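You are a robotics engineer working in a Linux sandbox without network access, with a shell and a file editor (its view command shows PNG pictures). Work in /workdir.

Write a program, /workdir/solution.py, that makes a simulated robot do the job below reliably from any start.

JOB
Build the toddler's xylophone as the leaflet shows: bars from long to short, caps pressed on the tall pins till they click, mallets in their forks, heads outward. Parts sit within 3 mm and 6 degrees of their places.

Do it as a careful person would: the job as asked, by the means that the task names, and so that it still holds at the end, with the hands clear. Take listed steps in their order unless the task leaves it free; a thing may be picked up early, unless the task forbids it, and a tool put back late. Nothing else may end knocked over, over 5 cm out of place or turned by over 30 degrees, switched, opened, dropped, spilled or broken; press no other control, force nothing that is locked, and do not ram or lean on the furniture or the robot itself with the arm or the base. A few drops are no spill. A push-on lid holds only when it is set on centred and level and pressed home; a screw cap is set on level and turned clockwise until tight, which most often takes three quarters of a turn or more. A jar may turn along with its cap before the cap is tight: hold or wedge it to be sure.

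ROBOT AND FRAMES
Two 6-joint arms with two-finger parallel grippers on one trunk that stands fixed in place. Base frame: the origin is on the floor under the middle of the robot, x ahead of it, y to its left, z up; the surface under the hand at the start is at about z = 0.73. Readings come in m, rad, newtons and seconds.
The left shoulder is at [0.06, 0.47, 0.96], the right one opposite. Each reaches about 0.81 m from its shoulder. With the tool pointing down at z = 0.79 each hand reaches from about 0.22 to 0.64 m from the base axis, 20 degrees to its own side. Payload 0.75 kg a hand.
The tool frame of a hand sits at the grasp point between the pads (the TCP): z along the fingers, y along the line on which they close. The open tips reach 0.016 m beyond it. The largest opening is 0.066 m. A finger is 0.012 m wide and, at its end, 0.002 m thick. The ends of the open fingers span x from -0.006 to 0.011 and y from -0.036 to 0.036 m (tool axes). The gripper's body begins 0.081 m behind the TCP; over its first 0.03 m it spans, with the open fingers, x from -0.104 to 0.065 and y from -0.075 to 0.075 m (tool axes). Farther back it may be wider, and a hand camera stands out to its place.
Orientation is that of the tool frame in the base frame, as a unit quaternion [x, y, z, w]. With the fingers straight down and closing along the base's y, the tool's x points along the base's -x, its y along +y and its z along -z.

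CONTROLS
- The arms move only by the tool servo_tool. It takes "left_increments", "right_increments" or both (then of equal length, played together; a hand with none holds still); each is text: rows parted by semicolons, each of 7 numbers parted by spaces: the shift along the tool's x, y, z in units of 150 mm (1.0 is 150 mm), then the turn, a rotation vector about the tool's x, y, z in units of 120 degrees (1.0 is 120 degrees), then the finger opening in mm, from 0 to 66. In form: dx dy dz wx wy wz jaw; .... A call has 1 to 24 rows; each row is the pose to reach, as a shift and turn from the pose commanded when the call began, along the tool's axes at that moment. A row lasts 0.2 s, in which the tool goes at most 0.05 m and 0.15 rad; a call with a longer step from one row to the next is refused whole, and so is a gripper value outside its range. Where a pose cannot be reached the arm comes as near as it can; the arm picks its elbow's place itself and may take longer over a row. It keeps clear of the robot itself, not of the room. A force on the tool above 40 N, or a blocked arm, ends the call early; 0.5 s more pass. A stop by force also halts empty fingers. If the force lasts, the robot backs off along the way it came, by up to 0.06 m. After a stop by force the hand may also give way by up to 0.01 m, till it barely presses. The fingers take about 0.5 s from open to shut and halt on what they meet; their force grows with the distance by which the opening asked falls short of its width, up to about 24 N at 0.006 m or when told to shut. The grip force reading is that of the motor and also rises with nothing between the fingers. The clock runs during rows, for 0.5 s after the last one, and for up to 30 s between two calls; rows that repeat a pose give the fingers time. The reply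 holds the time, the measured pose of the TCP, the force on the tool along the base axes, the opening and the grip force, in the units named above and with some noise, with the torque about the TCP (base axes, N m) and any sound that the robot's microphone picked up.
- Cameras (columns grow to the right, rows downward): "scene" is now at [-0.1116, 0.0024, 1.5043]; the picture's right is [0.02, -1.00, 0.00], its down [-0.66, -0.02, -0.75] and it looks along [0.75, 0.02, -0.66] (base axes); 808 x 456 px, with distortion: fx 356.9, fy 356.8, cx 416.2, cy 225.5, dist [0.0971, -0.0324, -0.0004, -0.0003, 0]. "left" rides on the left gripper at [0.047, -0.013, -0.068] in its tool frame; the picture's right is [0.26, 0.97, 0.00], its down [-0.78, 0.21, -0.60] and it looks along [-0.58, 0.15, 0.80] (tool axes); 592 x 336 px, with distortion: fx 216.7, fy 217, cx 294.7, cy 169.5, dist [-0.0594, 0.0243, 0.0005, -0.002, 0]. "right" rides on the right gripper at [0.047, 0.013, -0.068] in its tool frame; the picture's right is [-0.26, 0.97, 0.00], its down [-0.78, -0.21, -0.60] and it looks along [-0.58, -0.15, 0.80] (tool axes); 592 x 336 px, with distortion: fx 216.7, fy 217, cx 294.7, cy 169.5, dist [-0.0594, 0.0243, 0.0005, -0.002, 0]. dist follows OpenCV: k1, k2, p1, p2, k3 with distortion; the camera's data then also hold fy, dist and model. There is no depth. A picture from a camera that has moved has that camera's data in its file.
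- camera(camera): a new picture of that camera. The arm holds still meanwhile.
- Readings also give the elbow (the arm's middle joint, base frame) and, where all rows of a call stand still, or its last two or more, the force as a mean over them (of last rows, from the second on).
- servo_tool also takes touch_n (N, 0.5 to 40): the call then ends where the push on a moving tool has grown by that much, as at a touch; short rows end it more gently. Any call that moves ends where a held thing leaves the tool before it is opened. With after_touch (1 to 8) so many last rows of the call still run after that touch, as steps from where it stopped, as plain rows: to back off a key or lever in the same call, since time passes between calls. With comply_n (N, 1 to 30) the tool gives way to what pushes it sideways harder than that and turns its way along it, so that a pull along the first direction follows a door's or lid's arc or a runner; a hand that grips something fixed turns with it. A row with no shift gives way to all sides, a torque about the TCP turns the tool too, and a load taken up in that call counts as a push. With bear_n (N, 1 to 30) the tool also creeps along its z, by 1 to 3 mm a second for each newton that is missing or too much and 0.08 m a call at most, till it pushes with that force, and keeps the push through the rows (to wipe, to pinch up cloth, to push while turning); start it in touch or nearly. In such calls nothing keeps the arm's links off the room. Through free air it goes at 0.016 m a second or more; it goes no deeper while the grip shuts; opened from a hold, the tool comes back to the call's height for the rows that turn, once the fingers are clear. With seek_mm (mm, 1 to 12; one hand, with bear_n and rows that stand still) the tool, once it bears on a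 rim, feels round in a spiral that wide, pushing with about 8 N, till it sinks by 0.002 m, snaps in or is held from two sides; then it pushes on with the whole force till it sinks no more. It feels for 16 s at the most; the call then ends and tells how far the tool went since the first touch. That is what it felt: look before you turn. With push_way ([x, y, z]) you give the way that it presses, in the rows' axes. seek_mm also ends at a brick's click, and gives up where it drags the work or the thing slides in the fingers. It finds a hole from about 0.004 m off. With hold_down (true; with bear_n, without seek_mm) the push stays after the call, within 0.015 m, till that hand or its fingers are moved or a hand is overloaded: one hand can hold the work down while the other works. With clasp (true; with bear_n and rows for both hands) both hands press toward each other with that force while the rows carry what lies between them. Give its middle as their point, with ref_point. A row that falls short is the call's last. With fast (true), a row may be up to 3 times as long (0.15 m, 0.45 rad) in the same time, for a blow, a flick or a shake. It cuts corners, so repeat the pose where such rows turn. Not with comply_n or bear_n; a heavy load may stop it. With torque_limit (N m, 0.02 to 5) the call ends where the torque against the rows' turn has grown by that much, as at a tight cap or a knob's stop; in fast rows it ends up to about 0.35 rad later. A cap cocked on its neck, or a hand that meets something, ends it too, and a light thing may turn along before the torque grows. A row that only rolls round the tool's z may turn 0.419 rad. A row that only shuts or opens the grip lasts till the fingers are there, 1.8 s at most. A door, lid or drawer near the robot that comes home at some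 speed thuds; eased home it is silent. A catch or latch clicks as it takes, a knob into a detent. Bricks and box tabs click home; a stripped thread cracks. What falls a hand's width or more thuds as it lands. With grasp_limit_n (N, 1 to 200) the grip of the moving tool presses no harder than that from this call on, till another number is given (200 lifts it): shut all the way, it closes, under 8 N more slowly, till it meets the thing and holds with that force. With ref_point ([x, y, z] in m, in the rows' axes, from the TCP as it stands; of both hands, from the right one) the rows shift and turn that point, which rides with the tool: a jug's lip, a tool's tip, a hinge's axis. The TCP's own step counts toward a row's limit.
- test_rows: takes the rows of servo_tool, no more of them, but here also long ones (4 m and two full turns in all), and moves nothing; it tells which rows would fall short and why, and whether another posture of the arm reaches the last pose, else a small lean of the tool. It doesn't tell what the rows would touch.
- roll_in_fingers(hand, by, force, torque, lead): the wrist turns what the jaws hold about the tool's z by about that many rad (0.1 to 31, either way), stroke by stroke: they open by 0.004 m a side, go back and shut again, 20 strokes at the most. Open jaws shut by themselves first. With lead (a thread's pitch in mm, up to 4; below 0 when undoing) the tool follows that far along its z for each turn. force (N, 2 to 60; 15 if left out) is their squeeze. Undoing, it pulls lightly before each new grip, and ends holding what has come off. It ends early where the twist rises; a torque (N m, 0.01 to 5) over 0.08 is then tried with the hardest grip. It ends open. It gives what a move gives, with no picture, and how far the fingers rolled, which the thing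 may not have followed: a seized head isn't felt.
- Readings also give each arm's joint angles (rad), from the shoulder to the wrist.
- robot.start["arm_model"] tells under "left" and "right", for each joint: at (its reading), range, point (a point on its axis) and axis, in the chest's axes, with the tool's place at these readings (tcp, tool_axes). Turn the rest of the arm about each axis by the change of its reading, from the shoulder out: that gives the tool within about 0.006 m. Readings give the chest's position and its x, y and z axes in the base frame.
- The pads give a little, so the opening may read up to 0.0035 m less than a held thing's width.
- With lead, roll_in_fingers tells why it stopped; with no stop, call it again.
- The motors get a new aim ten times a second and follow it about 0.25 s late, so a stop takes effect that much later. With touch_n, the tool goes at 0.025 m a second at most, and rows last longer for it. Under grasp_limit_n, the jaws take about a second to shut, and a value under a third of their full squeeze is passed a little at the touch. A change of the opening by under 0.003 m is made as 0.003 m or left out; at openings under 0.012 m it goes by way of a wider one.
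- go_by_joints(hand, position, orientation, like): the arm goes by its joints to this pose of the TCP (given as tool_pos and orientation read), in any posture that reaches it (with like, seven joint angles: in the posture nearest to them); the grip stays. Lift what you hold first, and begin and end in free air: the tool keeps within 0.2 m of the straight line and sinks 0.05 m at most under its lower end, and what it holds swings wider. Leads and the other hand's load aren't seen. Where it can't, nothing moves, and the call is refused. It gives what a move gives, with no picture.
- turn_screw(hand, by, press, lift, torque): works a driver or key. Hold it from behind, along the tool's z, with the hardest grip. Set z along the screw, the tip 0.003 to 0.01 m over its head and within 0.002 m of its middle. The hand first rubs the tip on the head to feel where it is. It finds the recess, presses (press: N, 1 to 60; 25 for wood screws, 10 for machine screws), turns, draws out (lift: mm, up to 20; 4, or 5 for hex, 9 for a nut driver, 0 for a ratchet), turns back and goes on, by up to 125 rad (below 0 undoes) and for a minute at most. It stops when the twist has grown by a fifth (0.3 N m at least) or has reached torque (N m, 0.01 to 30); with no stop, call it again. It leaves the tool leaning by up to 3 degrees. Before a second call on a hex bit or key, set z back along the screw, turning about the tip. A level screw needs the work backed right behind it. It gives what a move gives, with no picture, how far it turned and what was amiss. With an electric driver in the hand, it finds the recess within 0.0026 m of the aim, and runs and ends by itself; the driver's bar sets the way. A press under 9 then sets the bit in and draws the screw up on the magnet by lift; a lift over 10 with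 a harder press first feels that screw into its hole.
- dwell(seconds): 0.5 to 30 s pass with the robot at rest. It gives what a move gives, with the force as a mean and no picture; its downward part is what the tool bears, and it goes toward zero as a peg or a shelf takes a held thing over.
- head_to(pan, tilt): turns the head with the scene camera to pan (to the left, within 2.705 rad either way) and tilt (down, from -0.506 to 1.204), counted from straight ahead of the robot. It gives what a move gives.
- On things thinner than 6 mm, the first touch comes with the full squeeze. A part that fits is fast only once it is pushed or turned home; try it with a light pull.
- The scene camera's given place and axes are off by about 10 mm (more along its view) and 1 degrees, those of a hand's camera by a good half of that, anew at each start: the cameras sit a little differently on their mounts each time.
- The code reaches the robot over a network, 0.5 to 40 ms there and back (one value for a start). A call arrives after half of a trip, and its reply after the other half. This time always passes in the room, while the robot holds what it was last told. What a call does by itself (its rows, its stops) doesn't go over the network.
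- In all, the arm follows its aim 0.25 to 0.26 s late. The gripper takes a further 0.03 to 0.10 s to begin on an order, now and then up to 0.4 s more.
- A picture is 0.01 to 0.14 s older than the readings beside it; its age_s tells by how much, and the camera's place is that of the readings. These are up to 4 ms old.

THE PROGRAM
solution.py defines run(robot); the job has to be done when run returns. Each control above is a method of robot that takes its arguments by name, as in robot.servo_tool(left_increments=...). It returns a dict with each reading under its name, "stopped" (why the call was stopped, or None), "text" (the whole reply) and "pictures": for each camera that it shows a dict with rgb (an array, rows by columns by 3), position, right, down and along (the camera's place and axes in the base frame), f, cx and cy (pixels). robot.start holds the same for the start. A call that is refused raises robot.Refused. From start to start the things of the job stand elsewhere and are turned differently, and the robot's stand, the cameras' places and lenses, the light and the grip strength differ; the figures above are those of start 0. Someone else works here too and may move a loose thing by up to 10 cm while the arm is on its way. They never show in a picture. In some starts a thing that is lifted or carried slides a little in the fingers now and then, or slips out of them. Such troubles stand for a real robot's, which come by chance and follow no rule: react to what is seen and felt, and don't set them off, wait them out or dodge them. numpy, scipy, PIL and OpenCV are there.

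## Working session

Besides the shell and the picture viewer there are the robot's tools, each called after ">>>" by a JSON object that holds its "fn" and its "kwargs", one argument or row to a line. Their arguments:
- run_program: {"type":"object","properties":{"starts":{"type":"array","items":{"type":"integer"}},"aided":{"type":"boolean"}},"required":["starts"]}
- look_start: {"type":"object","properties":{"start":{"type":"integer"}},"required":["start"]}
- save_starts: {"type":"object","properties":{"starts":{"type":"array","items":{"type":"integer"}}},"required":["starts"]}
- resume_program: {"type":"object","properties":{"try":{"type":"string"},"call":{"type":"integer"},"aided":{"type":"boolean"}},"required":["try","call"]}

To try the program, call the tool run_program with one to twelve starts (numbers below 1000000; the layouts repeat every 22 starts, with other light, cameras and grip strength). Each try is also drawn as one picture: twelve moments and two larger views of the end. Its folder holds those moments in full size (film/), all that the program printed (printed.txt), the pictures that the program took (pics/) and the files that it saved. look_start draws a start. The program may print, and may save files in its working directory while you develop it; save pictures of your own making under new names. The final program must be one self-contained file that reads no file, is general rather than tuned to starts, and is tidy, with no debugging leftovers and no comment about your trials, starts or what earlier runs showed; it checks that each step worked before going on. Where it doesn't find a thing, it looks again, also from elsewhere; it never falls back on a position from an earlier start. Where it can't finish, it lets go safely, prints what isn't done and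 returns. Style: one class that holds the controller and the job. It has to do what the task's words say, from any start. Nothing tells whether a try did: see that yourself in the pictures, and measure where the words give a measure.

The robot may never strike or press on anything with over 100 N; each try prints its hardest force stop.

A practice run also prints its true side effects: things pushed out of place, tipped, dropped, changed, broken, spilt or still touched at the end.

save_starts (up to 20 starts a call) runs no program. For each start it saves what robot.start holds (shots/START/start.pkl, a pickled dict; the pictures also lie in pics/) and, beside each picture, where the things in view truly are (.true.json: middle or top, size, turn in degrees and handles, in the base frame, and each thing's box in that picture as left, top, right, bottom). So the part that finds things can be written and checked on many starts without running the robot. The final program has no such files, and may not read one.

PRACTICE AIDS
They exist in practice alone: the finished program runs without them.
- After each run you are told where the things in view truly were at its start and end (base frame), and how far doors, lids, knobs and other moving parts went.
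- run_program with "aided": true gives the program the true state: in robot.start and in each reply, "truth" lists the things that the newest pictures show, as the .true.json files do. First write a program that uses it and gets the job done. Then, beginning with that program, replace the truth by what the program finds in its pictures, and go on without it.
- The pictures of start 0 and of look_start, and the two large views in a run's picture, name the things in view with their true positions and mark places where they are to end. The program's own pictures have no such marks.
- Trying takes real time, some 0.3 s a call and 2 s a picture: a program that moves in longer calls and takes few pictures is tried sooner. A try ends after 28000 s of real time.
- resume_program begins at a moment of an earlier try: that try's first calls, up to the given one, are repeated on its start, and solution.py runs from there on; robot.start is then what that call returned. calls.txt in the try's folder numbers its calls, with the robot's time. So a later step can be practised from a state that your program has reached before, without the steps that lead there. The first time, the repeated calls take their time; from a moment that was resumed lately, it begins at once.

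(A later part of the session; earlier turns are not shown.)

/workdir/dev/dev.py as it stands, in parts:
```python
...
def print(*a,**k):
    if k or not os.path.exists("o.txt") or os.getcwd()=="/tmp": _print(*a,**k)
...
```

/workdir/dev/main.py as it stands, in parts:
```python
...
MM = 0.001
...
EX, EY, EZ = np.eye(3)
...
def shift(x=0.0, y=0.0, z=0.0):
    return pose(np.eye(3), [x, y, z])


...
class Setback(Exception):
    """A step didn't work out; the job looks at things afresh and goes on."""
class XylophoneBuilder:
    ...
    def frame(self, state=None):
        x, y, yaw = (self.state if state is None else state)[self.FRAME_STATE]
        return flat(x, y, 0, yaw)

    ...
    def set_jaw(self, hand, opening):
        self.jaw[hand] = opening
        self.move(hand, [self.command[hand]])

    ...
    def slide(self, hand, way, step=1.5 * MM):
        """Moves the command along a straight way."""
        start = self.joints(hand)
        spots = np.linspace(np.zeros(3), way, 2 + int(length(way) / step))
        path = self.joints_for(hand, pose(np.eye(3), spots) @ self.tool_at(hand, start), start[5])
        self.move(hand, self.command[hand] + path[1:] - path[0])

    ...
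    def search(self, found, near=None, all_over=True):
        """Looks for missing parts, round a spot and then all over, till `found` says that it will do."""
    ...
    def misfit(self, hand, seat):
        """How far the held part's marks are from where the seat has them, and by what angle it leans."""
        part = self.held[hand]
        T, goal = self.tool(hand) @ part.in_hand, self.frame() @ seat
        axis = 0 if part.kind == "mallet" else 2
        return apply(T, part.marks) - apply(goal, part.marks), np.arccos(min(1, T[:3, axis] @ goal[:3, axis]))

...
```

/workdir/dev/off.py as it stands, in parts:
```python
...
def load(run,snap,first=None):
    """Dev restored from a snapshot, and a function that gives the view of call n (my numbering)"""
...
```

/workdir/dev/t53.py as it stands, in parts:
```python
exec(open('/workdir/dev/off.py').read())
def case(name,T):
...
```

View /workdir/v/end_038_0.png

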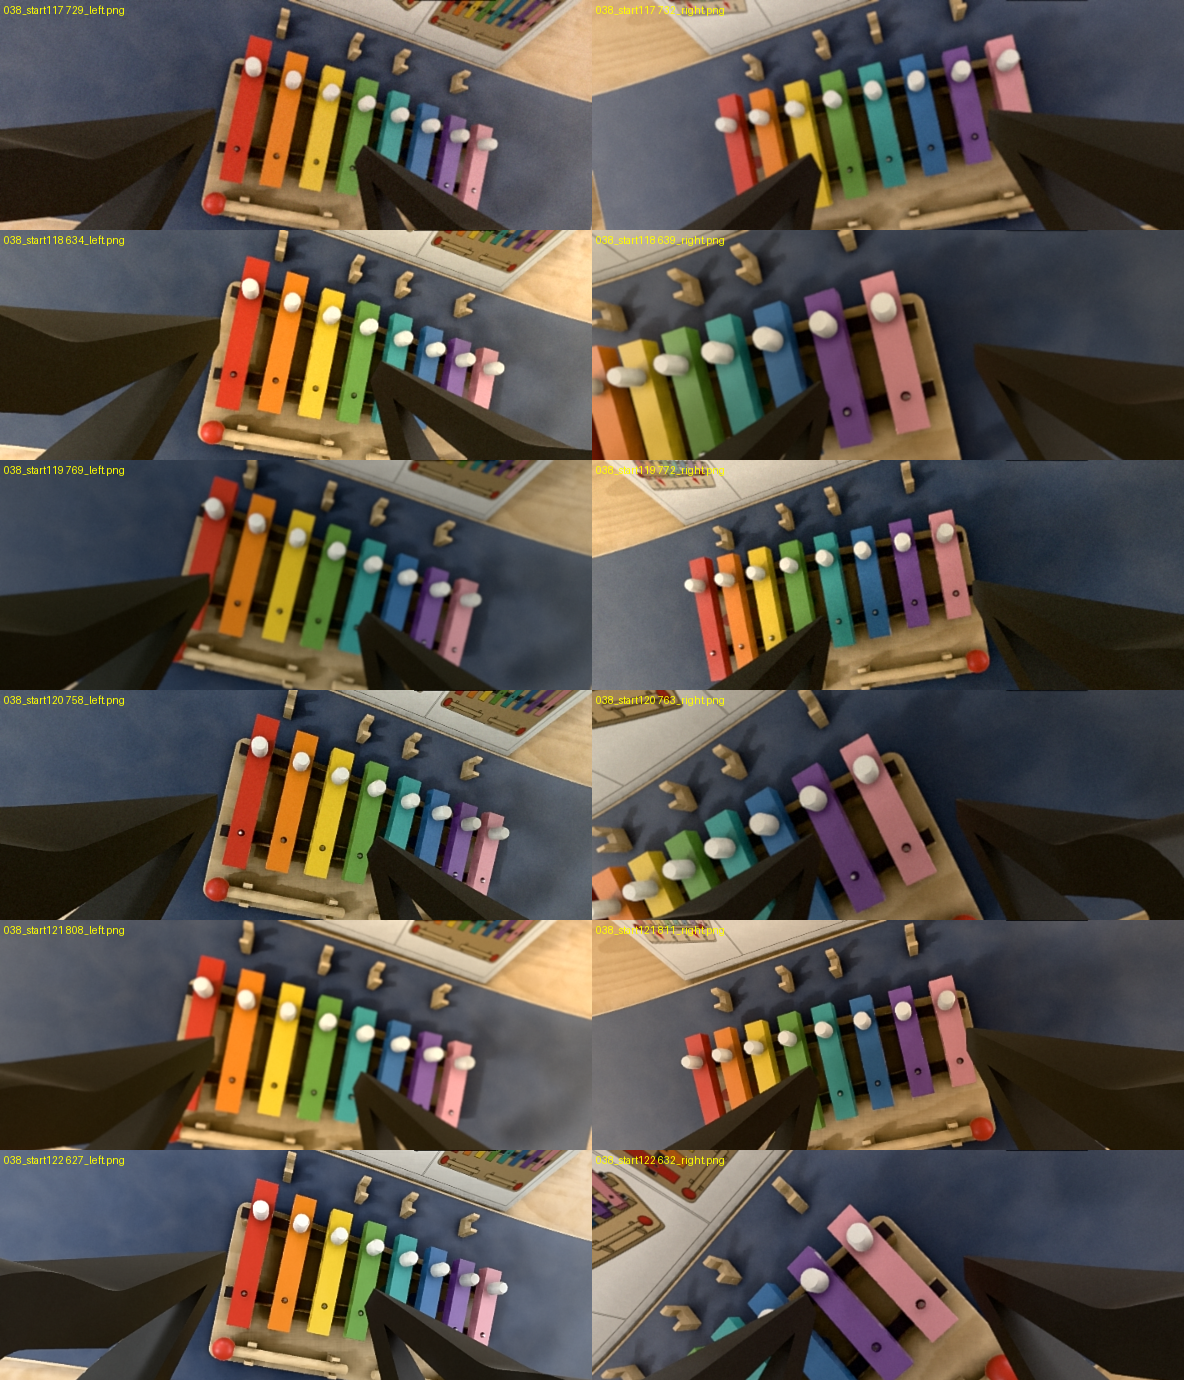

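View /workdir/v/end_038_1.png

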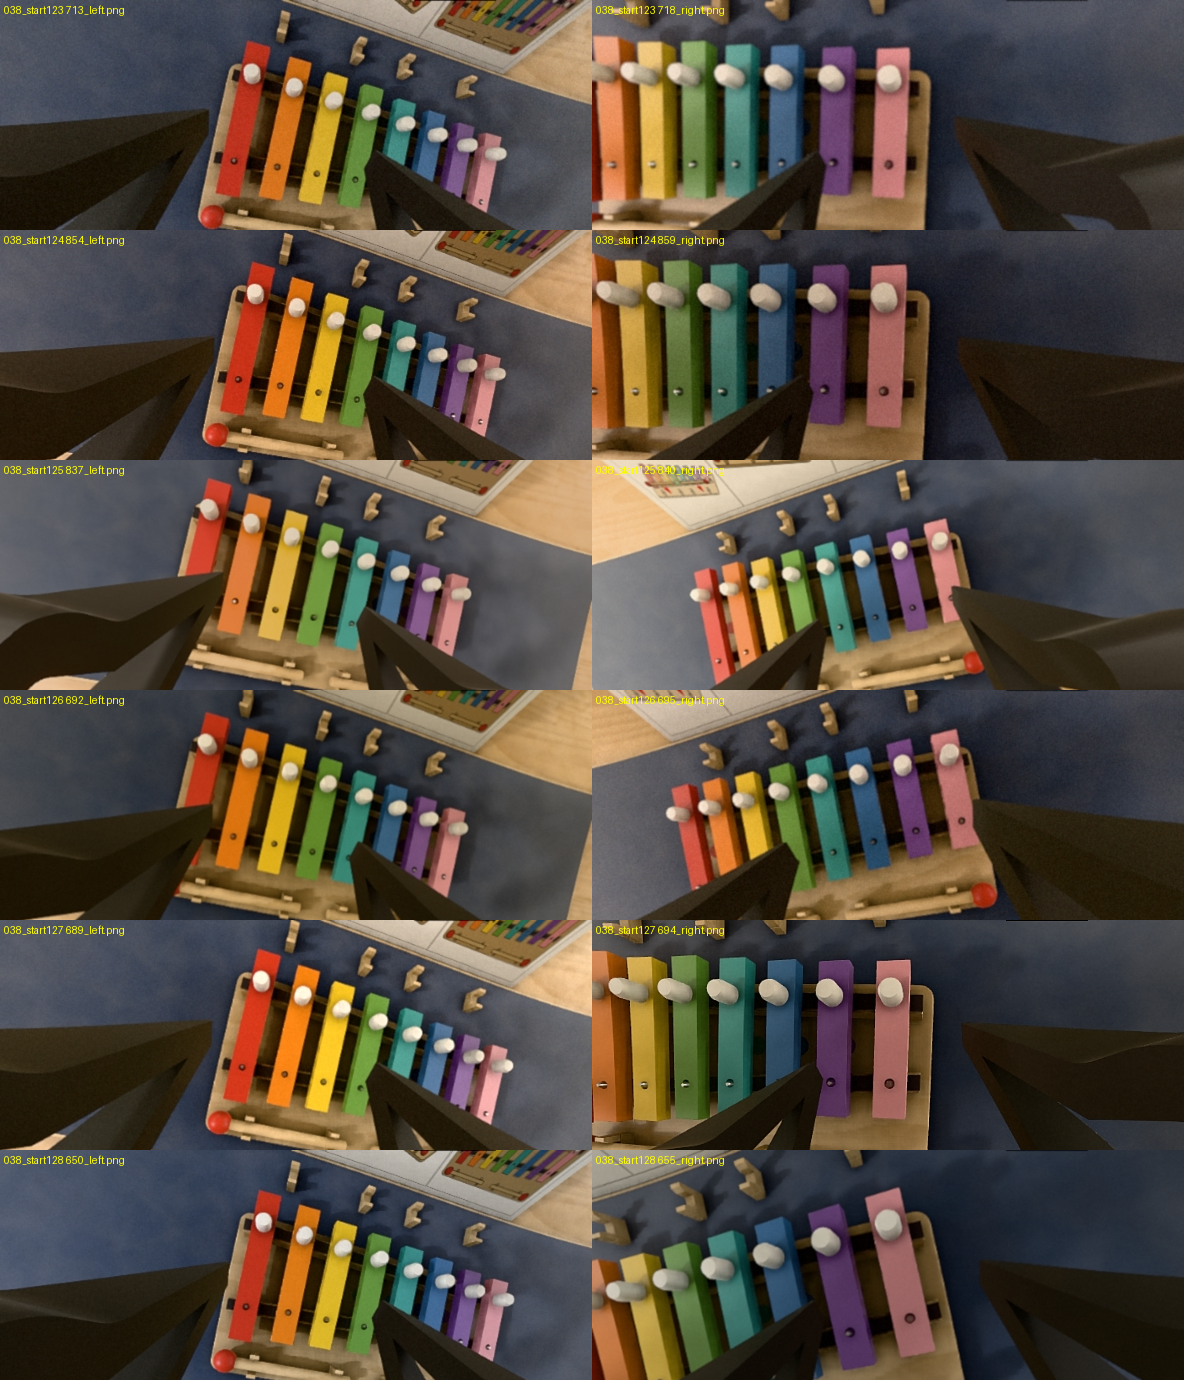

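```bash
cd /workdir; cat dev/t54.py; cat dev/dev.py | head -120; cat dev/x9.py
```

```text
import sys,re,numpy as np
np.set_printoptions(suppress=True,precision=1)
for d in sys.argv[1:]:
    prev=None; last=''
    for l in open(d+'/o.txt'):
        m=re.match(r'(\d+) \d+   frame \d+ \S+ \d+ \[(.*?)\]',l)
        if 'route' in l: last=l.strip()[:110]
        if m and int(m[1])>45:
            p=np.array(m[2].split(),float)
            if prev is not None and (np.hypot(*(p-prev)[:2])>1.5 or abs(p-prev)[2]>.6): print(d,m[1],p-prev,'|',last)
            prev=p


import pickle, time, os, traceback, sys
_print=print
def print(*a,**k):
    if k or not os.path.exists("o.txt") or os.getcwd()=="/tmp": _print(*a,**k)
np.set_printoptions(linewidth=200,suppress=True,precision=1)
def show(T): x=to_twist(T); return np.r_[x[:3]*1000,np.degrees(x[3:])]
def pose_text(T):
    z=T[:3,2]; return '%s az %.0f tilt %.0f xz %.2f'%(T[:3,3]*1000,np.degrees(np.arctan2(z[1],z[0])),np.degrees(np.arccos(-z[2])),T[2,0])
def draw(v,outs,k=2,boxes=()):
    im=cv2.resize(np.uint8(np.clip(v.image[:,:,::-1],0,255)),None,fx=k,fy=k,interpolation=cv2.INTER_CUBIC)
    c,_=cv2.findContours(cv2.resize(v.free,None,fx=k,fy=k,interpolation=0),cv2.RETR_LIST,cv2.CHAIN_APPROX_NONE); cv2.drawContours(im,c,-1,(255,0,255),1)
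    for o,T in outs:
        r,p,n=traced(v,o,T,boxes)
        for u in p[in_sight(v,p)]: cv2.circle(im,tuple(np.int32(np.round(((u+.5)*k-.5)*16))),16,(0,255,0),-1,cv2.LINE_AA,4)
    return im
class Dev(XylophoneBuilder):
    def __init__(s,r):
        s.log=[]; s.out=open('o.txt','w'); s.n=0; s.t0=time.time(); os.makedirs('d',exist_ok=True); super().__init__(r)
    def say(s,*a): print(s.n,'%.0f'%s.reading['clock'],*a,file=s.out); s.out.flush()
    def call(s,c,**k):
        t=time.time(); r=super().call(c,**k); s.n+=1
        s.log.append((c,k,{a:b for a,b in r.items() if a!='pictures'},{h:s.command[h].copy() for h in HANDS},time.time()-t))
        if r.get('stopped') or 'out of reach' in r['text']: s.say('STOPPED',c,r['stopped'],[x for x in r['text'].split('\n') if 'reach' in x])
        for key in r:
            if not(key.startswith(('left','right','chest','head')) or key.startswith('stop') or key in('text','clock','pictures','taken','truth')): s.say('KEY',key,r[key])
        return r
    def look(s,h):
        v=super().look(h); v.n=s.n; v.truth=getattr(s,'truth',None); return v
    def pic(s,tag,v,outs,boxes=()):
        cv2.imwrite('d/%03d_%s.jpg'%(v.n,tag),draw(v,outs,2,boxes))
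    def note(s,what,*a):
        if what=='frame':
            v,f=a; s.say('  frame',v.n,'%.2f %d'%(f.share,f.count),s.state[30:]*[1e3,1e3,57.3],'corr',(apply(s.correction[v.hand],v.T[:3,3]-.1*EZ)-v.T[:3,3]+.1*EZ)*1000,'sd',np.sqrt(np.diag(f.covariance))[:3]*1000)
            if s.parts[0].seat is not None or any(s.held.values()): s.pic('frame',v,[(partial(frame_outline,[p.part for p in s.places if p.done]),s.frame())],s.blockers())
        elif what=='found': p,f=a; s.say('found',p.name,show(f.T),'%.2f %d'%(f.share,f.count))
        elif what=='route' and a[1] is None: s.say('no route')
        elif what=='route': p,r,T=a; s.say('route',p.name,r.hand,'final' if r.final else 'rest '+str(show(r.T)),'cost %.2f'%r.cost,pose_text(T),'lee %.2f'%leeway(s.joints_for(r.hand,T)))
        elif what=='check':
            v,p,f,b=a; s.say('  check',p.name,f and '%s d %s %.2f %d'%(show(f.T),(f.T-b)[:3,3]*1000,f.share,f.count)); s.pic('check',v,[(p.outline,f.T if f else b)])
        elif what=='gripped': h,p,short,off=a; s.say('  gripped w %.1f short %.1f'%(s.reading[h+'_grip_width']*1000,short*1000),off*1000)
        elif what=='held': v,p,f=a; s.say('  held d',(f.T-p.in_hand)[:3,3]*1000,np.degrees(Rotation.from_matrix(f.T[:3,:3]@p.in_hand[:3,:3].T).as_rotvec()),'%.2f %d'%(f.share,f.count)); s.pic('held',v,[(p.outline,f.T)])
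        elif what=='shove': p,h,T,w,e=a; s.say('SHOVE',p.name,h,show(p.T),pose_text(T),'way',w*1000,'end',show(e))
        elif what=='lined': s.say('  lined',(a[0]*1000).ravel(),'%.1f'%np.degrees(a[1]))
        elif what=='verify': v,p,f,m=a; s.say('  verify',p.name,(m*1000).ravel(),'%.2f %d'%(f.share,f.count)); s.pic('verify',v,[(p.outline,f.T)])
        else: s.say(what,*a)
    def snapshot(s,name):
        d={k:v for k,v in vars(s).items() if k not in('robot','out','log','reading','t0')}; K=('outline','grips','costs'); o=[[getattr(p,k) for k in K] for p in s.parts]
        for p in s.parts: p.outline=p.grips=p.costs=None
        os.makedirs('s',exist_ok=True); pickle.dump(d,open('s/%s_%d.pkl'%(name,s.n),'wb'))
        for p,f in zip(s.parts,o): p.outline,p.grips,p.costs=f
    def fill(s,place):
        s.snapshot('fill'); super().fill(place); s.say('DONE' if place.done else 'FAILED',place.name)
        s.fails=getattr(s,'fails',0)+(not place.done)
        if s.fails>=getattr(s,'most',2): raise ZeroDivisionError
    def recover(s):
        s.say('SETBACK',sys.exc_info()[1] if isinstance(sys.exc_info()[1],Setback) else 'EXC '+traceback.format_exc()); super().recover(); s.snapshot('setback')
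    def review(s): s.say('REVIEW'); super().review(); s.say('undone',[p.name for p in s.places if p.part and not p.done])
    def restore(s,path):
        s._restore(path); s.furniture[0]=TRUNK_PLATE
    def _restore(s,path):
        d=pickle.load(open(path,'rb')); fresh=s.parts; vars(s).update(d)
        for p,f in zip(s.parts,fresh):
            for k,v in vars(f).items():
                if k in('tumbles','outline','grips','costs','symmetries','rests','marks','boxes') or not hasattr(p,k): setattr(p,k,v)
        for p,f in zip(s.places,new_places()):
            for k,v in vars(f).items():
                if k=='seat' or not hasattr(p,k): setattr(p,k,v)
    def save(s): pickle.dump(s.log,open('log.pkl','wb')); s.say('real %.0f s, in calls %.0f s'%(time.time()-s.t0,sum(l[4] for l in s.log)))
def run(robot):
    s=Dev(robot)
    try: s.run()
    except ZeroDivisionError: pass
    except Exception: s.say('EXC',traceback.format_exc()); _print('EXC')
    finally: s.save(); _print('undone',sum(not p.done for p in s.places))
```

```bash
cd /workdir; python3 dev/t54.py runs/037_start* runs/033_start* runs/027_start* | cut -c1-190
```

```text
runs/037_start106 501 [-4.5 -0.9 -1.2] | 489 828 route cap right final cost 0.27 [ 573.6 -154.    62.7] az 60 tilt 25 xz 0.42 lee 0.36
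runs/037_start106 506 [-3.4 -0.9 -1.2] | 489 828 route cap right final cost 0.27 [ 573.6 -154.    62.7] az 60 tilt 25 xz 0.42 lee 0.36
runs/037_start107 634 [-6.2  3.9  0.5] | 632 1050 route mallet left final cost 0.02 [432.6 113.4  36.1] az 66 tilt 28 xz 0.41 lee 0.23
runs/033_start98 562 [-5.9  2.8  1.8] | 538 941 route cap left final cost 0.88 [586.4  36.6  63.8] az -60 tilt 30 xz 0.50 lee 0.09
```

```bash
cd /workdir; echo 106; awk '$1>=486 && $1<=520' runs/037_start106/o.txt | cut -c1-170; echo; echo 107; awk '$1>=606 && $1<=640' runs/037_start107/o.txt | cut -c1-170; echo; echo 113; awk '$1>=392 && $1<=415' runs/037_start113/o.txt | cut -c1-190
```

```text
106
488 827   gripped w 15.0 short -0.6 [-1.7 -0.  -0. ]
489 828 route cap right final cost 0.27 [ 573.6 -154.    62.7] az 60 tilt 25 xz 0.42 lee 0.36
491 831   held d [ 1.1  0.5 -3. ] [0.3 1.6 0.1] 0.75 43
491 831   frame 491 0.78 209 [513.5 -34.6   0. ] corr [ 0. -0.  0.] sd [0.1 0.1 0.1]
498 846   held d [-0.2  0.2  0.9] [0.1 0.5 0. ] 0.80 45
498 846   frame 498 0.72 153 [513.6 -34.7   0.1] corr [-0.2  0.1 -0.5] sd [0.1 0.1 0.1]
498 846   lined [-0.  -0.8  7.4] 0.4
501 850   held d [ 0.1 -0.1 -0. ] [0.  0.4 0. ] 0.80 45
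501 850   frame 501 0.72 169 [509.1 -35.6  -1.1] corr [ 0.1  0.1 -0.2] sd [0.1 0.1 0.1]
501 850   lined [ 7.2  2.5 12.7] 0.7
506 860   held d [-1.7 -0.5  4.2] [-0.5 -0.4 -0.2] 0.75 43
506 860   frame 506 0.69 162 [505.7 -36.5  -2.3] corr [ 0.1  0.1 -0.4] sd [0.1 0.1 0.1]
506 860   lined [5.8 2.8 8.2] 0.8
510 868   held d [-0.1 -0.   0.1] [-0.2  0.3 -0.1] 0.79 46
510 868   frame 510 0.74 177 [505.5 -36.4  -2.4] corr [ 0.2 -0.  -0.1] sd [0.1 0.1 0.1]
510 868   lined [ 0.2 -0.7  9.7] 0.3
511 870 entered [-0.  -1.   2.3]
512 871 press 12 [2.0, 1.9, 10.1] 1.3954148776299524
513 872 KEY heard snap
513 872 press 18 [5.3, 3.9, 16.3] 2.796554314300481
517 876   frame 517 0.74 214 [505.4 -36.4  -2.5] corr [ 0.   0.1 -0.1] sd [0.1 0.1 0.1]
517 876   verify cap [0.  0.7 1.1] 1.00 58
517 876 DONE the purple bar's cap
517 876 route cap left final cost 0.06 [471.  371.1  17.5] az -150 tilt 25 xz 0.42 lee 0.41

107
607 1009   held d [ 0.1 -0.  -0.1] [-0.1  0.2  0.1] 0.93 63
607 1009   frame 607 0.85 50 [508.8  14.3   0.2] corr [0.  0.1 0.2] sd [0.2 0.1 0.5]
607 1009   lined [ 0.1 -0.1 19.4  0.4 -0.1 18.5] 0.6
611 1014   held d [-0.5  0.2 -1.1] [-4.4  2.4  3.6] 0.87 60
611 1014   frame 611 0.88 35 [508.8  14.3   0.2] corr [-0.2  0.1  0.2] sd [0.2 0.1 0.5]
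611 1014   lined [-10.8   0.1  10.   -0.8  -0.5   4.3] 6.6
614 1017   frame 614 0.85 63 [508.8  14.5   0.2] corr [ 0.1 -0.2 -0.3] sd [0.2 0.1 0.5]
614 1017   verify mallet [3.6 1.  3.  1.4 1.1 2.8] 0.56 59
616 1022   frame 616 0.91 377 [508.7  14.6   0.1] corr [ 0.1 -0.2 -0.8] sd [0.1 0.  0.1]
616 1022   verify mallet [6.8 0.5 1.6 0.6 0.8 1.7] 0.83 89
616 1022 route mallet left final cost 0.00 [432.6 122.2  34.3] az -94 tilt 30 xz 0.50 lee 0.38
618 1028   check mallet [437.1 177.6  31.  134.2 119.7  -0.4] d [ 0.4 -1.2  3. ] 0.81 96
622 1034   check mallet [437.  177.3  29.9 132.6 119.   -3.2] d [-0.1 -0.3 -1.1] 0.74 92
623 1034   check mallet [436.8 179.5  26.7  -4.6   5.1  84.2] d [-0.3  1.9 -4.3] 0.86 107
623 1034 SETBACK the mallet isn't as it was
624 1036 route mallet left final cost 0.00 [427.3 113.6  40.4] az 36 tilt 30 xz 0.29 lee 0.40
626 1040   check mallet [437.6 179.5  26.6  -4.4   4.9  84. ] d [ 0.8  0.  -0.2] 0.88 72
629 1044   check mallet [437.2 179.2  26.6  -4.4   4.9  84.1] d [-0.4 -0.3  0.1] 0.87 73
631 1048   gripped w 10.3 short -0.9 [ 1.1 -0.   0.9]
632 1050 route mallet left final cost 0.02 [432.6 113.4  36.1] az 66 tilt 28 xz 0.41 lee 0.23
634 1051   held d [-1.3 -0.1  2.7] [ 0.  -2.4 -0. ] 0.81 73
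634 1051   frame 634 0.84 147 [502.5  18.5   0.6] corr [ 0.2 -0.2 -0.6] sd [0.1 0.1 0.2]
636 1054   held d [-0.2  0.  -0.4] [ 0.   0.4 -0. ] 0.86 78
636 1054   frame 636 0.82 132 [502.1  18.6   0.6] corr [ 0.2 -0.1 -0.3] sd [0.1 0.1 0.3]
636 1054   lined [ 1.  -0.7 17.8  0.8 -0.7 18.9] 0.7
638 1057   held d [0.  0.1 0.5] [-0.  -0.1  0. ] 0.83 76
638 1057   frame 638 0.78 131 [502.1  18.5   0.6] corr [ 0.  -0.  -0.6] sd [0.1 0.1 0.3]
638 1057   lined [ 0.5  0.1 18.8  0.6  0.1 18.4] 0.3
640 1060   held d [ 0.1 -0.  -0.2] [-0. -0.  0.] 0.86 78
640 1060   frame 640 0.80 102 [502.   18.5   0.6] corr [ 0.  -0.1 -0.2] sd [0.1 0.1 0.3]
640 1060   lined [-0.3  0.4  1.6 -0.2  0.4  1.3] 0.2

113
393 674   held d [0.1 0.1 0.5] [-0.1  1.4 -0. ] 0.77 43
398 682 route cap right final cost 0.53 [282.   -9.5   6.8] az 105 tilt 35 xz 0.57 lee 0.28
400 684   check cap [277.8   2.4  -2.   -0.    0.1 120. ] d [-1.3  1.3 -0. ] 0.90 52
404 690   check cap [278.4   2.1  -0.2  -0.7   0.3 120. ] d [ 0.6 -0.3  1.8] 0.63 66
407 694 SETBACK a move was cut short: stopped in row 1 (right hand): the force on the tool passed its limit at 40 N (the readings are from after the stop); the commanded pose is now the meas
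408 696 route cap right final cost 0.65 [285.6  -5.4   6.8] az 135 tilt 35 xz 0.57 lee 0.33
411 699   check cap [275.3   4.3  -2.   -0.1   0.2 123. ] d [-2.5  1.9  0. ] 0.90 38
```

```bash
cd /workdir; python3 - <<'E'
import pickle,numpy as np
np.set_printoptions(suppress=True,precision=4,linewidth=200)
L=pickle.load(open('runs/037_start113/log.pkl','rb'))
for n in range(399,411):
    c,k,r,cmd,t=L[n]
    rows=k.get('right_increments','')
    print(n+1,c,len(rows.split(';')),rows.split(';')[-1][:70],np.array(r.get('right_tool_pos',0)),r.get('right_contact_force'),r.get('right_grip_width'),np.array(r.get('right_joint angles',0)))
E
echo; grep -h 'lined' runs/03[37]_start*/o.txt | python3 -c "
import sys,re,numpy as np
np.set_printoptions(suppress=True,precision=1,linewidth=200)
" ; python3 - <<'E'
import glob,re,numpy as np
np.set_printoptions(suppress=True,precision=1,linewidth=200)
out=[]
for f in sorted(glob.glob('/workdir/runs/0[23][37]_start*/o.txt')):
    mal=False; last=None
    for l in open(f):
        if ' route ' in l: mal='mallet' in l
        m=re.search(r'lined \[(.*?)\] (\S+)',l)
        if m and mal: last=np.r_[np.array(m[1].split(),float),float(m[2])]
        if 'verify mallet' in l and last is not None: out.append(last); last=None
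out=np.array([o for o in out if len(o)==7]); print(len(out)); print(np.percentile(out,[0,1,5,50,95,99,100],axis=0))
E
```

```text
400 camera 1  0 None None 0
401 servo_tool 5  -0.099886 -0.070592 0.322091 0.011323 -0.009796 0.003737 25.0 [ 0.2883 -0.0097  0.7697] [-0.6, -2.1, 1.5] 0.0248 [0.925 0.679 0.    1.749 1.096 0.562 1.365]
402 servo_tool 9  -0.051380 0.030752 0.028081 -0.003556 -0.000079 0.004160 25.0 [ 0.2902 -0.0084  0.7625] [-2.0, -0.9, 1.0] 0.0248 [0.923 0.702 0.    1.737 1.11  0.557 1.346]
403 servo_tool 9  0.038623 0.020099 -0.006064 -0.005806 0.003752 -0.004228 25.0 [ 0.2921 -0.0021  0.7675] [-0.1, -0.2, 1.0] 0.0248 [0.93  0.698 0.    1.724 1.115 0.548 1.34 ]
404 camera 1  0 None None 0
405 servo_tool 7  -0.067123 0.003052 0.086352 -0.000810 -0.000453 0.000226 25.0 [ 0.2941 -0.0031  0.7539] [-1.9, -3.7, 5.9] 0.0252 [0.927 0.73  0.    1.724 1.175 0.531 1.274]
406 servo_tool 2  -0.011379 0.000370 0.014670 -0.000122 -0.000043 0.000029 25.0 [ 0.2942 -0.0031  0.7539] [-3.4, -8.3, 10.6] 0.0256 [0.927 0.731 0.    1.724 1.178 0.531 1.272]
407 servo_tool 2  -0.011441 0.000298 0.014557 -0.000127 -0.000065 0.000031 25.0 [ 0.2947 -0.0028  0.7536] [-4.3, -12.6, 17.4] 0.0259 [0.923 0.733 0.    1.724 1.19  0.536 1.26 ]
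408 servo_tool 5  0.199841 0.015892 -0.218969 -0.004635 0.008349 -0.004548 0.0 [ 0.2935 -0.      0.7902] [2.3, 3.0, -2.1] 0.0144 [0.925 0.649 0.    1.733 1.1   0.569 1.361]
409 go_by_joints 1  [ 0.2925 -0.0017  0.7892] [1.1, 0.7, -0.4] 0.0144 [0.925 0.649 0.    1.735 1.089 0.572 1.372]
410 servo_tool 7  0.012582 0.079492 -0.168196 0.150525 -0.003957 -0.207746 25.0 [ 0.3028 -0.0133  0.8103] [-2.9, -3.0, 0.6] 0.0256 [0.843 0.742 0.    1.443 0.784 1.047 1.21 ]
411 camera 1  0 None None 0

90
[[-10.8  -1.8  -5.8  -1.8  -1.8  -2.1   0.1]
 [ -6.2  -1.5  -4.   -1.5  -1.5  -1.5   0.1]
 [ -3.1  -1.2  -1.3  -1.2  -1.2  -0.7   0.2]
 [ -0.3  -0.1   1.1  -0.5  -0.1   1.1   0.6]
 [  0.6   1.1   9.2   0.4   1.    3.4   3.5]
 [  1.    1.2  13.3   0.6   1.2   5.    5.8]
 [  1.2   1.3  14.    0.6   1.3   5.    6.6]]
```

```bash
cd /workdir; python3 - <<'E'
import glob,re,numpy as np
np.set_printoptions(suppress=True,precision=1,linewidth=200)
for f in sorted(glob.glob('/workdir/runs/0[23][37]_start*/o.txt')):
    mal=False; last=None; buf=[]
    for l in open(f):
        if ' route ' in l: mal='mallet' in l; buf=[]
        if 'frame' not in l: buf.append(l.rstrip()[:130])
        m=re.search(r'lined \[(.*?)\] (\S+)',l)
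        if m and mal: last=np.r_[np.array(m[1].split(),float),float(m[2])]
        if 'verify mallet' in l and last is not None:
            if len(last)==7 and (abs(last[[2,5]]).max()>4.5 or abs(last[[0,3]]).max()>2.5): print(f.split('/')[3]); print('\n'.join(buf[:1]+buf[-4:]))
            last=None
E
grep -n 'note(' src/g_job.py | head -30
```

```text
023_start31
632 1092 route mallet left final cost 0.60 [440.6 188.8  33.8] az -69 tilt 39 xz 0.59 lee 0.20
643 1112   lined [-0.4 -0.2 15.6 -0.2 -0.2 16.7] 0.7
646 1116   held d [ 0.2 -0.  -0.3] [-0.4  5.5 -0.3] 0.89 58
646 1116   lined [-2.4 -0.4 11.2 -1.3 -0.8  2.6] 4.9
649 1120   verify mallet [0.6 1.8 0.9 0.6 1.8 0.8] 1.00 94
023_start32
767 1302 route mallet left final cost 0.17 [442.8 134.6  34.6] az -71 tilt 38 xz 0.60 lee 0.19
804 1365   lined [ 0.3 -0.2 17.   0.  -0.2 18.6] 1.0
806 1369   held d [-0.2  0.   0.2] [ 0.2 -0.9  0.2] 0.62 47
806 1369   lined [ 0.5 -1.1 -5.8  0.5 -1.1 -2.1] 2.1
809 1372   verify mallet [0.4 4.9 1.  0.5 4.9 0.4] 1.00 105
023_start38
707 1195 route mallet left final cost 0.11 [438.7 189.7  34. ] az -70 tilt 38 xz 0.60 lee 0.20
716 1212   lined [-0.   0.5 18.5  0.   0.5 18.2] 0.2
719 1216   held d [-0.5 -0.1  0.8] [-0.8 -1.8  1.7] 0.67 46
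719 1216   lined [-3.1 -0.1 -3.8 -0.8 -0.1 -1.4] 1.9
722 1220   verify mallet [0.3 1.2 1.1 0.4 1.2 0.1] 0.99 92
027_start85
575 956 route mallet left final cost 0.07 [431.3 187.6  33.5] az -78 tilt 42 xz 0.67 lee 0.26
582 968   lined [-0.9  0.3 10.  -0.5  0.1 16.7] 3.8
584 971   held d [ 0.2  0.  -0.4] [-2.6  6.2  0.5] 0.85 55
584 971   lined [-5.   1.2  8.3 -1.8  1.   3.5] 3.3
587 974   verify mallet [0.1 0.8 0.3 0.3 0.8 0.3] 1.00 85
027_start87
629 1047 route mallet left final cost 0.83 [433.9 142.7  33.9] az -79 tilt 36 xz 0.56 lee 0.18
637 1061   lined [-0.1 -0.3 22.7 -0.1 -0.3 19.6] 1.8
640 1065   held d [ 0.1  0.  -0. ] [ 0.2  1.1 -0.1] 0.91 64
640 1065   lined [-0.   0.3  7.8 -0.3  0.2  2.9] 2.8
643 1068   verify mallet [1.  0.2 1.  0.1 0.2 0.2] 0.96 88
027_start88
636 1070 route mallet left final cost 0.17 [437.6 136.8  35. ] az -78 tilt 36 xz 0.59 lee 0.24
643 1082   lined [ 0.2 -0.4 18.2  0.5 -0.4 18.7] 0.3
645 1085   held d [ 0.2 -0.2 -0.3] [-1.8  4.7  0.5] 0.96 66
645 1085   lined [-3.4  0.4 13.2 -1.2  0.1  5. ] 4.9
648 1088   verify mallet [0.2 0.5 0.3 0.8 0.5 0.1] 0.97 89
027_start92
583 962 route mallet left final cost 0.68 [436.7 135.   36. ] az -70 tilt 38 xz 0.60 lee 0.13
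590 974   lined [-0.3 -0.3 19.  -0.2 -0.3 19.8] 0.4
592 977   held d [-0.1 -0.   0.2] [-0.7  2.7 -0.1] 0.99 76
592 977   lined [-0.7  0.6  6.6 -0.4  0.5  2.3] 2.4
595 979   verify mallet [0.3 0.5 0.1 0.1 0.5 0.1] 1.00 105
033_start100
590 964 route mallet left final cost 0.03 [442.6 140.   37.3] az -76 tilt 37 xz 0.59 lee 0.24
597 977   lined [ 0.   0.  19.1  0.3  0.  18.7] 0.3
600 980   held d [ 0.3 -0.  -0.6] [-0.7  3.5  0.3] 0.99 73
600 980   lined [-3.1  0.3 10.4 -1.5  0.1  4.2] 3.7
603 983   verify mallet [0.3 0.4 0.2 0.1 0.4 0.7] 0.93 93
033_start102
775 1352 route mallet right final cost 0.01 [ 437.7 -208.9   34.6] az 81 tilt 35 xz 0.56 lee 0.33
782 1364   lined [ 0.   0.5 16.8  0.1  0.5 18.1] 0.7
784 1367   held d [-0. -0. -0.] [ 1.5  1.9 -0.9] 0.97 64
784 1367   lined [-2.3 -0.2  4.7 -0.7 -0.2  2.3] 1.7
787 1370   verify mallet [0.3 0.1 0.7 0.4 0.1 0. ] 0.96 97
033_start93
594 984 route mallet left final cost 0.97 [441.9 137.8  34.4] az -63 tilt 40 xz 0.61 lee 0.09
613 1016   lined [ 0.5 -0.6 17.8  0.5 -0.6 18.1] 0.1
616 1020   held d [ 0.7 -0.1 -0.8] [-2.3  5.5  0.4] 0.91 71
616 1020   lined [-5.6 -0.1 14.  -1.4 -0.6  5. ] 5.7
619 1024   verify mallet [0.8 1.2 0.4 0.6 1.3 0.6] 0.99 108
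033_start96
524 857 route mallet left final cost 0.28 [438.7 143.7  35.7] az -75 tilt 38 xz 0.61 lee 0.19
533 878   lined [-0.5 -0.2 20.2  0.1 -0.2 18.4] 1.1
535 880   held d [-0.1 -0.   0.2] [ 0.   0.1 -0. ] 1.00 66
535 880   lined [-0.6  0.   5.8 -0.5  0.   3.3] 1.4
538 884   verify mallet [0.2 0.6 1.1 0.1 0.6 0.9] 1.00 94
037_start107
601 999 route mallet left final cost 0.07 [431.4 188.1  32.7] az -78 tilt 42 xz 0.67 lee 0.27
607 1009   lined [ 0.1 -0.1 19.4  0.4 -0.1 18.5] 0.6
611 1014   held d [-0.5  0.2 -1.1] [-4.4  2.4  3.6] 0.87 60
611 1014   lined [-10.8   0.1  10.   -0.8  -0.5   4.3] 6.6
614 1017   verify mallet [3.6 1.  3.  1.4 1.1 2.8] 0.56 59
037_start111
555 904 route mallet left final cost 0.04 [435.2 143.8  34.2] az -78 tilt 36 xz 0.59 lee 0.22
561 914   lined [-0.3  0.5 18.   0.1  0.5 18.7] 0.4
564 918   held d [ 0.  -0.  -0.1] [-1.1  3.4  0.2] 0.97 60
564 918   lined [-1.9  1.   8.  -0.9  0.9  2.4] 3.3
567 921   verify mallet [0.6 0.7 0.7 0.4 0.7 0.2] 0.97 85
037_start116
652 1078 route mallet left final cost 0.31 [435.7 136.9  35.3] az -78 tilt 36 xz 0.59 lee 0.21
657 1085   lined [-0.2 -0.9 14.3 -0.3 -0.9 16.4] 1.2
660 1089   held d [ 0.1  0.  -0.2] [-0.7  2.3 -0.1] 0.98 80
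660 1089   lined [-0.8 -0.2  5.7 -1.  -0.2  3.1] 1.5
663 1092   verify mallet [0.7 0.  0.1 0.7 0.  0.6] 1.00 91
037_start116
673 1114 route mallet right final cost 0.01 [ 436.6 -208.8   34.7] az 80 tilt 35 xz 0.56 lee 0.30
686 1132   lined [ 0.1  0.5 23.4  0.   0.6 18.7] 2.7
688 1135   held d [-0.1 -0.1  0.2] [-0.1 -0.7 -0.3] 0.90 74
688 1135   lined [-0.3 -0.3  6.3 -1.2 -0.3  2.9] 2.0
691 1138   verify mallet [0.1 0.5 0.6 0.1 0.5 0.2] 0.90 99
16:        self.note("check", view, part, fit, before)
31:        self.note("check", view, part, fit, part.T)
56:        self.note("shove", part, hand, tool, way, end)
125:        self.note("route", part, route, T @ grip)
145:        self.note("gripped", hand, part, short, off)
202:        self.note("held", own, part, fit)
240:            self.note("lined", miss, lean)
264:        self.note("lined", miss, 0)
276:            self.note("entered", miss * 1000)
291:            self.note("lined", *self.misfit(hand, seat))
302:        self.note("route", part, route, route and route.T @ inv(part.in_hand))
336:        self.note("verify", view, part, fit, misses)
```

```bash
cd /workdir; sed -n 134,150p src/g_job.py; sed -n 280,297p src/g_job.py; cat dev/mk.sh
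```

```text
            self.peer_at(hand, part)
            if length((apply(self.tool(hand), PAD) - apply(part.T @ grip, PAD))[:2]) < 1.8 * MM:
                break
        short = self.lower_to(hand, apply(part.T @ grip, PAD)[2], step=2.5 * MM)
        if short > 3.5 * MM:
            raise Setback(f"the fingers don't get down round the {part.name}")
        self.set_jaw(hand, 0)
        off = (apply(inv(part.T @ grip) @ self.tool(hand), PAD) - PAD) * [1, 0, 1]
        part.in_hand = part.gripped = shift(*-off) @ inv(squared)
        self.held[hand], part.T = part, None
        part.width, part.widest, part.failures = width_in(part, squared), width_in(part, grip), 0
        self.note("gripped", hand, part, short, off)
        self.check_grip(hand)
        self.rise(hand, 0.03)

    def check_grip(self, hand):
        """Makes sure by the opening that the part is between the fingers."""
        raise Setback("the cap doesn't find its pin")

    def put_mallet(self, hand, place, seat):
        """The forks don't guide a mallet along its handle, so it is set in anew if it has drifted that way."""
        aim = seat
        for attempt in range(3):
            if attempt:
                self.rise(hand, 0.025)
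            self.line_up(hand, aim, 18 * MM, 1.0 * MM)
            self.lower_to(hand, seat[2, 3] + 1.5 * MM, self.held[hand].in_hand[:3, 3])
            self.inspect(hand)
            self.note("lined", *self.misfit(hand, seat))
            drift = self.misfit(hand, seat)[0].mean(0) @ self.frame()[:3, 1]
            if abs(drift) < (1.3 + 0.3 * attempt) * MM:
                break
            aim = shift(y=-0.7 * drift) @ aim

    def deliver(self, hand, place, aside=False):
#!/bin/bash
# builds solution.py from src/, with optional dev tails
cd /workdir; cat src/*.py > dev/main.py; cat dev/main.py "$@" > solution.py; python3 -m py_compile solution.py && wc -l solution.py
```

```bash
cd /workdir; python3 - <<'E'
import pickle,glob,numpy as np
np.set_printoptions(suppress=True,precision=1,linewidth=200)
R=[]
for f in sorted(glob.glob('runs/0[23][37]_start*/log.pkl')):
    if '023' in f: continue
    L=pickle.load(open(f,'rb'))
    for n in range(1,len(L)):
        c,k,r,cmd,t=L[n]
        for h in('left','right'):
            rows=k.get(h+'_increments')
            if rows and ';' not in rows and rows.endswith(' 0.0') and h+'_contact_force' in L[n-1][2]:
                R.append((L[n-1][2][h+'_contact_force'][2],r[h+'_contact_force'][2],np.linalg.norm(r[h+'_contact_force']),r[h+'_grip_width']*1000,f.split('/')[1],n+1))
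A=np.array([r[:4] for r in R]); print(len(A)); print(np.percentile(A,[0,5,50,75,90,95,99,100],axis=0))
for r in sorted(R,key=lambda r:-r[2])[:25]: print(np.array(r[:4]),r[4:])
E
```

```text
1285
[[-0.5 -1.3  0.2  0. ]
 [ 0.3  0.5  1.2 14.5]
 [ 1.5  2.4  3.6 22.8]
 [ 2.2  3.7  4.8 22.9]
 [ 3.7  5.1  6.5 23. ]
 [ 4.9  6.3  7.6 23. ]
 [ 7.4  8.4 10.  23.8]
 [12.6 12.5 15.9 32.6]]
[12.6 12.5 15.9 15.1] ('037_start113', 420)
[10.5 11.7 13.4 14.6] ('037_start116', 577)
[10.1 10.8 13.  22.8] ('027_start83', 324)
[ 6.2  9.5 12.7 22.8] ('033_start96', 248)
[ 7.8 10.4 12.5 22.9] ('037_start114', 237)
[ 7.4 10.6 12.  22.8] ('033_start97', 323)
[ 8.8  9.2 11.6 23. ] ('027_start89', 71)
[ 5.9  8.4 11.3 22.8] ('027_start83', 244)
[ 6.3  8.4 10.9 22.7] ('033_start100', 53)
[ 8.2  8.2 10.9 14.8] ('037_start113', 636)
[ 6.2  9.3 10.4 23. ] ('037_start105', 150)
[ 7.   8.7 10.3 14.3] ('033_start103', 657)
[ 8.1  9.8 10.1 22.9] ('033_start101', 55)
[ 7.7  9.3 10.  23. ] ('033_start93', 197)
[ 5.6  7.6 10.  22.7] ('033_start98', 353)
[ 6.   7.   9.8 22.9] ('033_start102', 117)
[ 6.   6.8  9.6 22.8] ('033_start99', 368)
[ 6.   7.7  9.6 23. ] ('027_start92', 221)
[ 8.4  8.6  9.5 22.8] ('027_start83', 245)
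[ 6.2  7.4  9.3 22.7] ('037_start107', 53)
[ 6.3  8.2  9.2 14.3] ('027_start81', 584)
[ 7.6  7.4  9.2 22.7] ('033_start98', 354)
[ 4.9  7.6  9.1 22.7] ('037_start107', 151)
[ 5.   7.6  9.  23. ] ('027_start82', 290)
[ 7.1  8.2  9.  22.8] ('037_start111', 264)
```

```bash
cd /workdir; python3 - <<'E'
import sys; sys.path.insert(0,'/workdir/dev'); from sub import *
sub('G','''            raise Setback(f"the fingers don't get down round the {part.name}")
        self.set_jaw(hand, 0)
''','''            raise Setback(f"the fingers don't get down round the {part.name}")
        if self.reading[hand + "_contact_force"][2] > 9:
            # Fingertips that bear on the table would jam as they shut.
            self.slide(hand, 5 * MM * EZ)
        self.set_jaw(hand, 0)
''')
sub('G','''        """The forks don't guide a mallet along its handle, so it is set in anew if it has drifted that way."""''',
'''        """A mallet is set in anew if it has drifted along its handle, or has slid off a fork's prong."""''')
sub('G','''            drift = self.misfit(hand, seat)[0].mean(0) @ self.frame()[:3, 1]
            if abs(drift) < (1.3 + 0.3 * attempt) * MM:
                break
            aim = shift(y=-0.7 * drift) @ aim
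''','''            across, along, _ = (self.misfit(hand, seat)[0] @ self.frame()[:3, :3]).T
            if abs(along.mean()) < (1.3 + 0.3 * attempt) * MM and abs(across).max() < 7 * MM:
                break
            aim = shift(y=-0.7 * along.mean()) @ aim
''')
E
dev/mk.sh dev/dev.py dev/x9.py
```

```text
2263 solution.py
```

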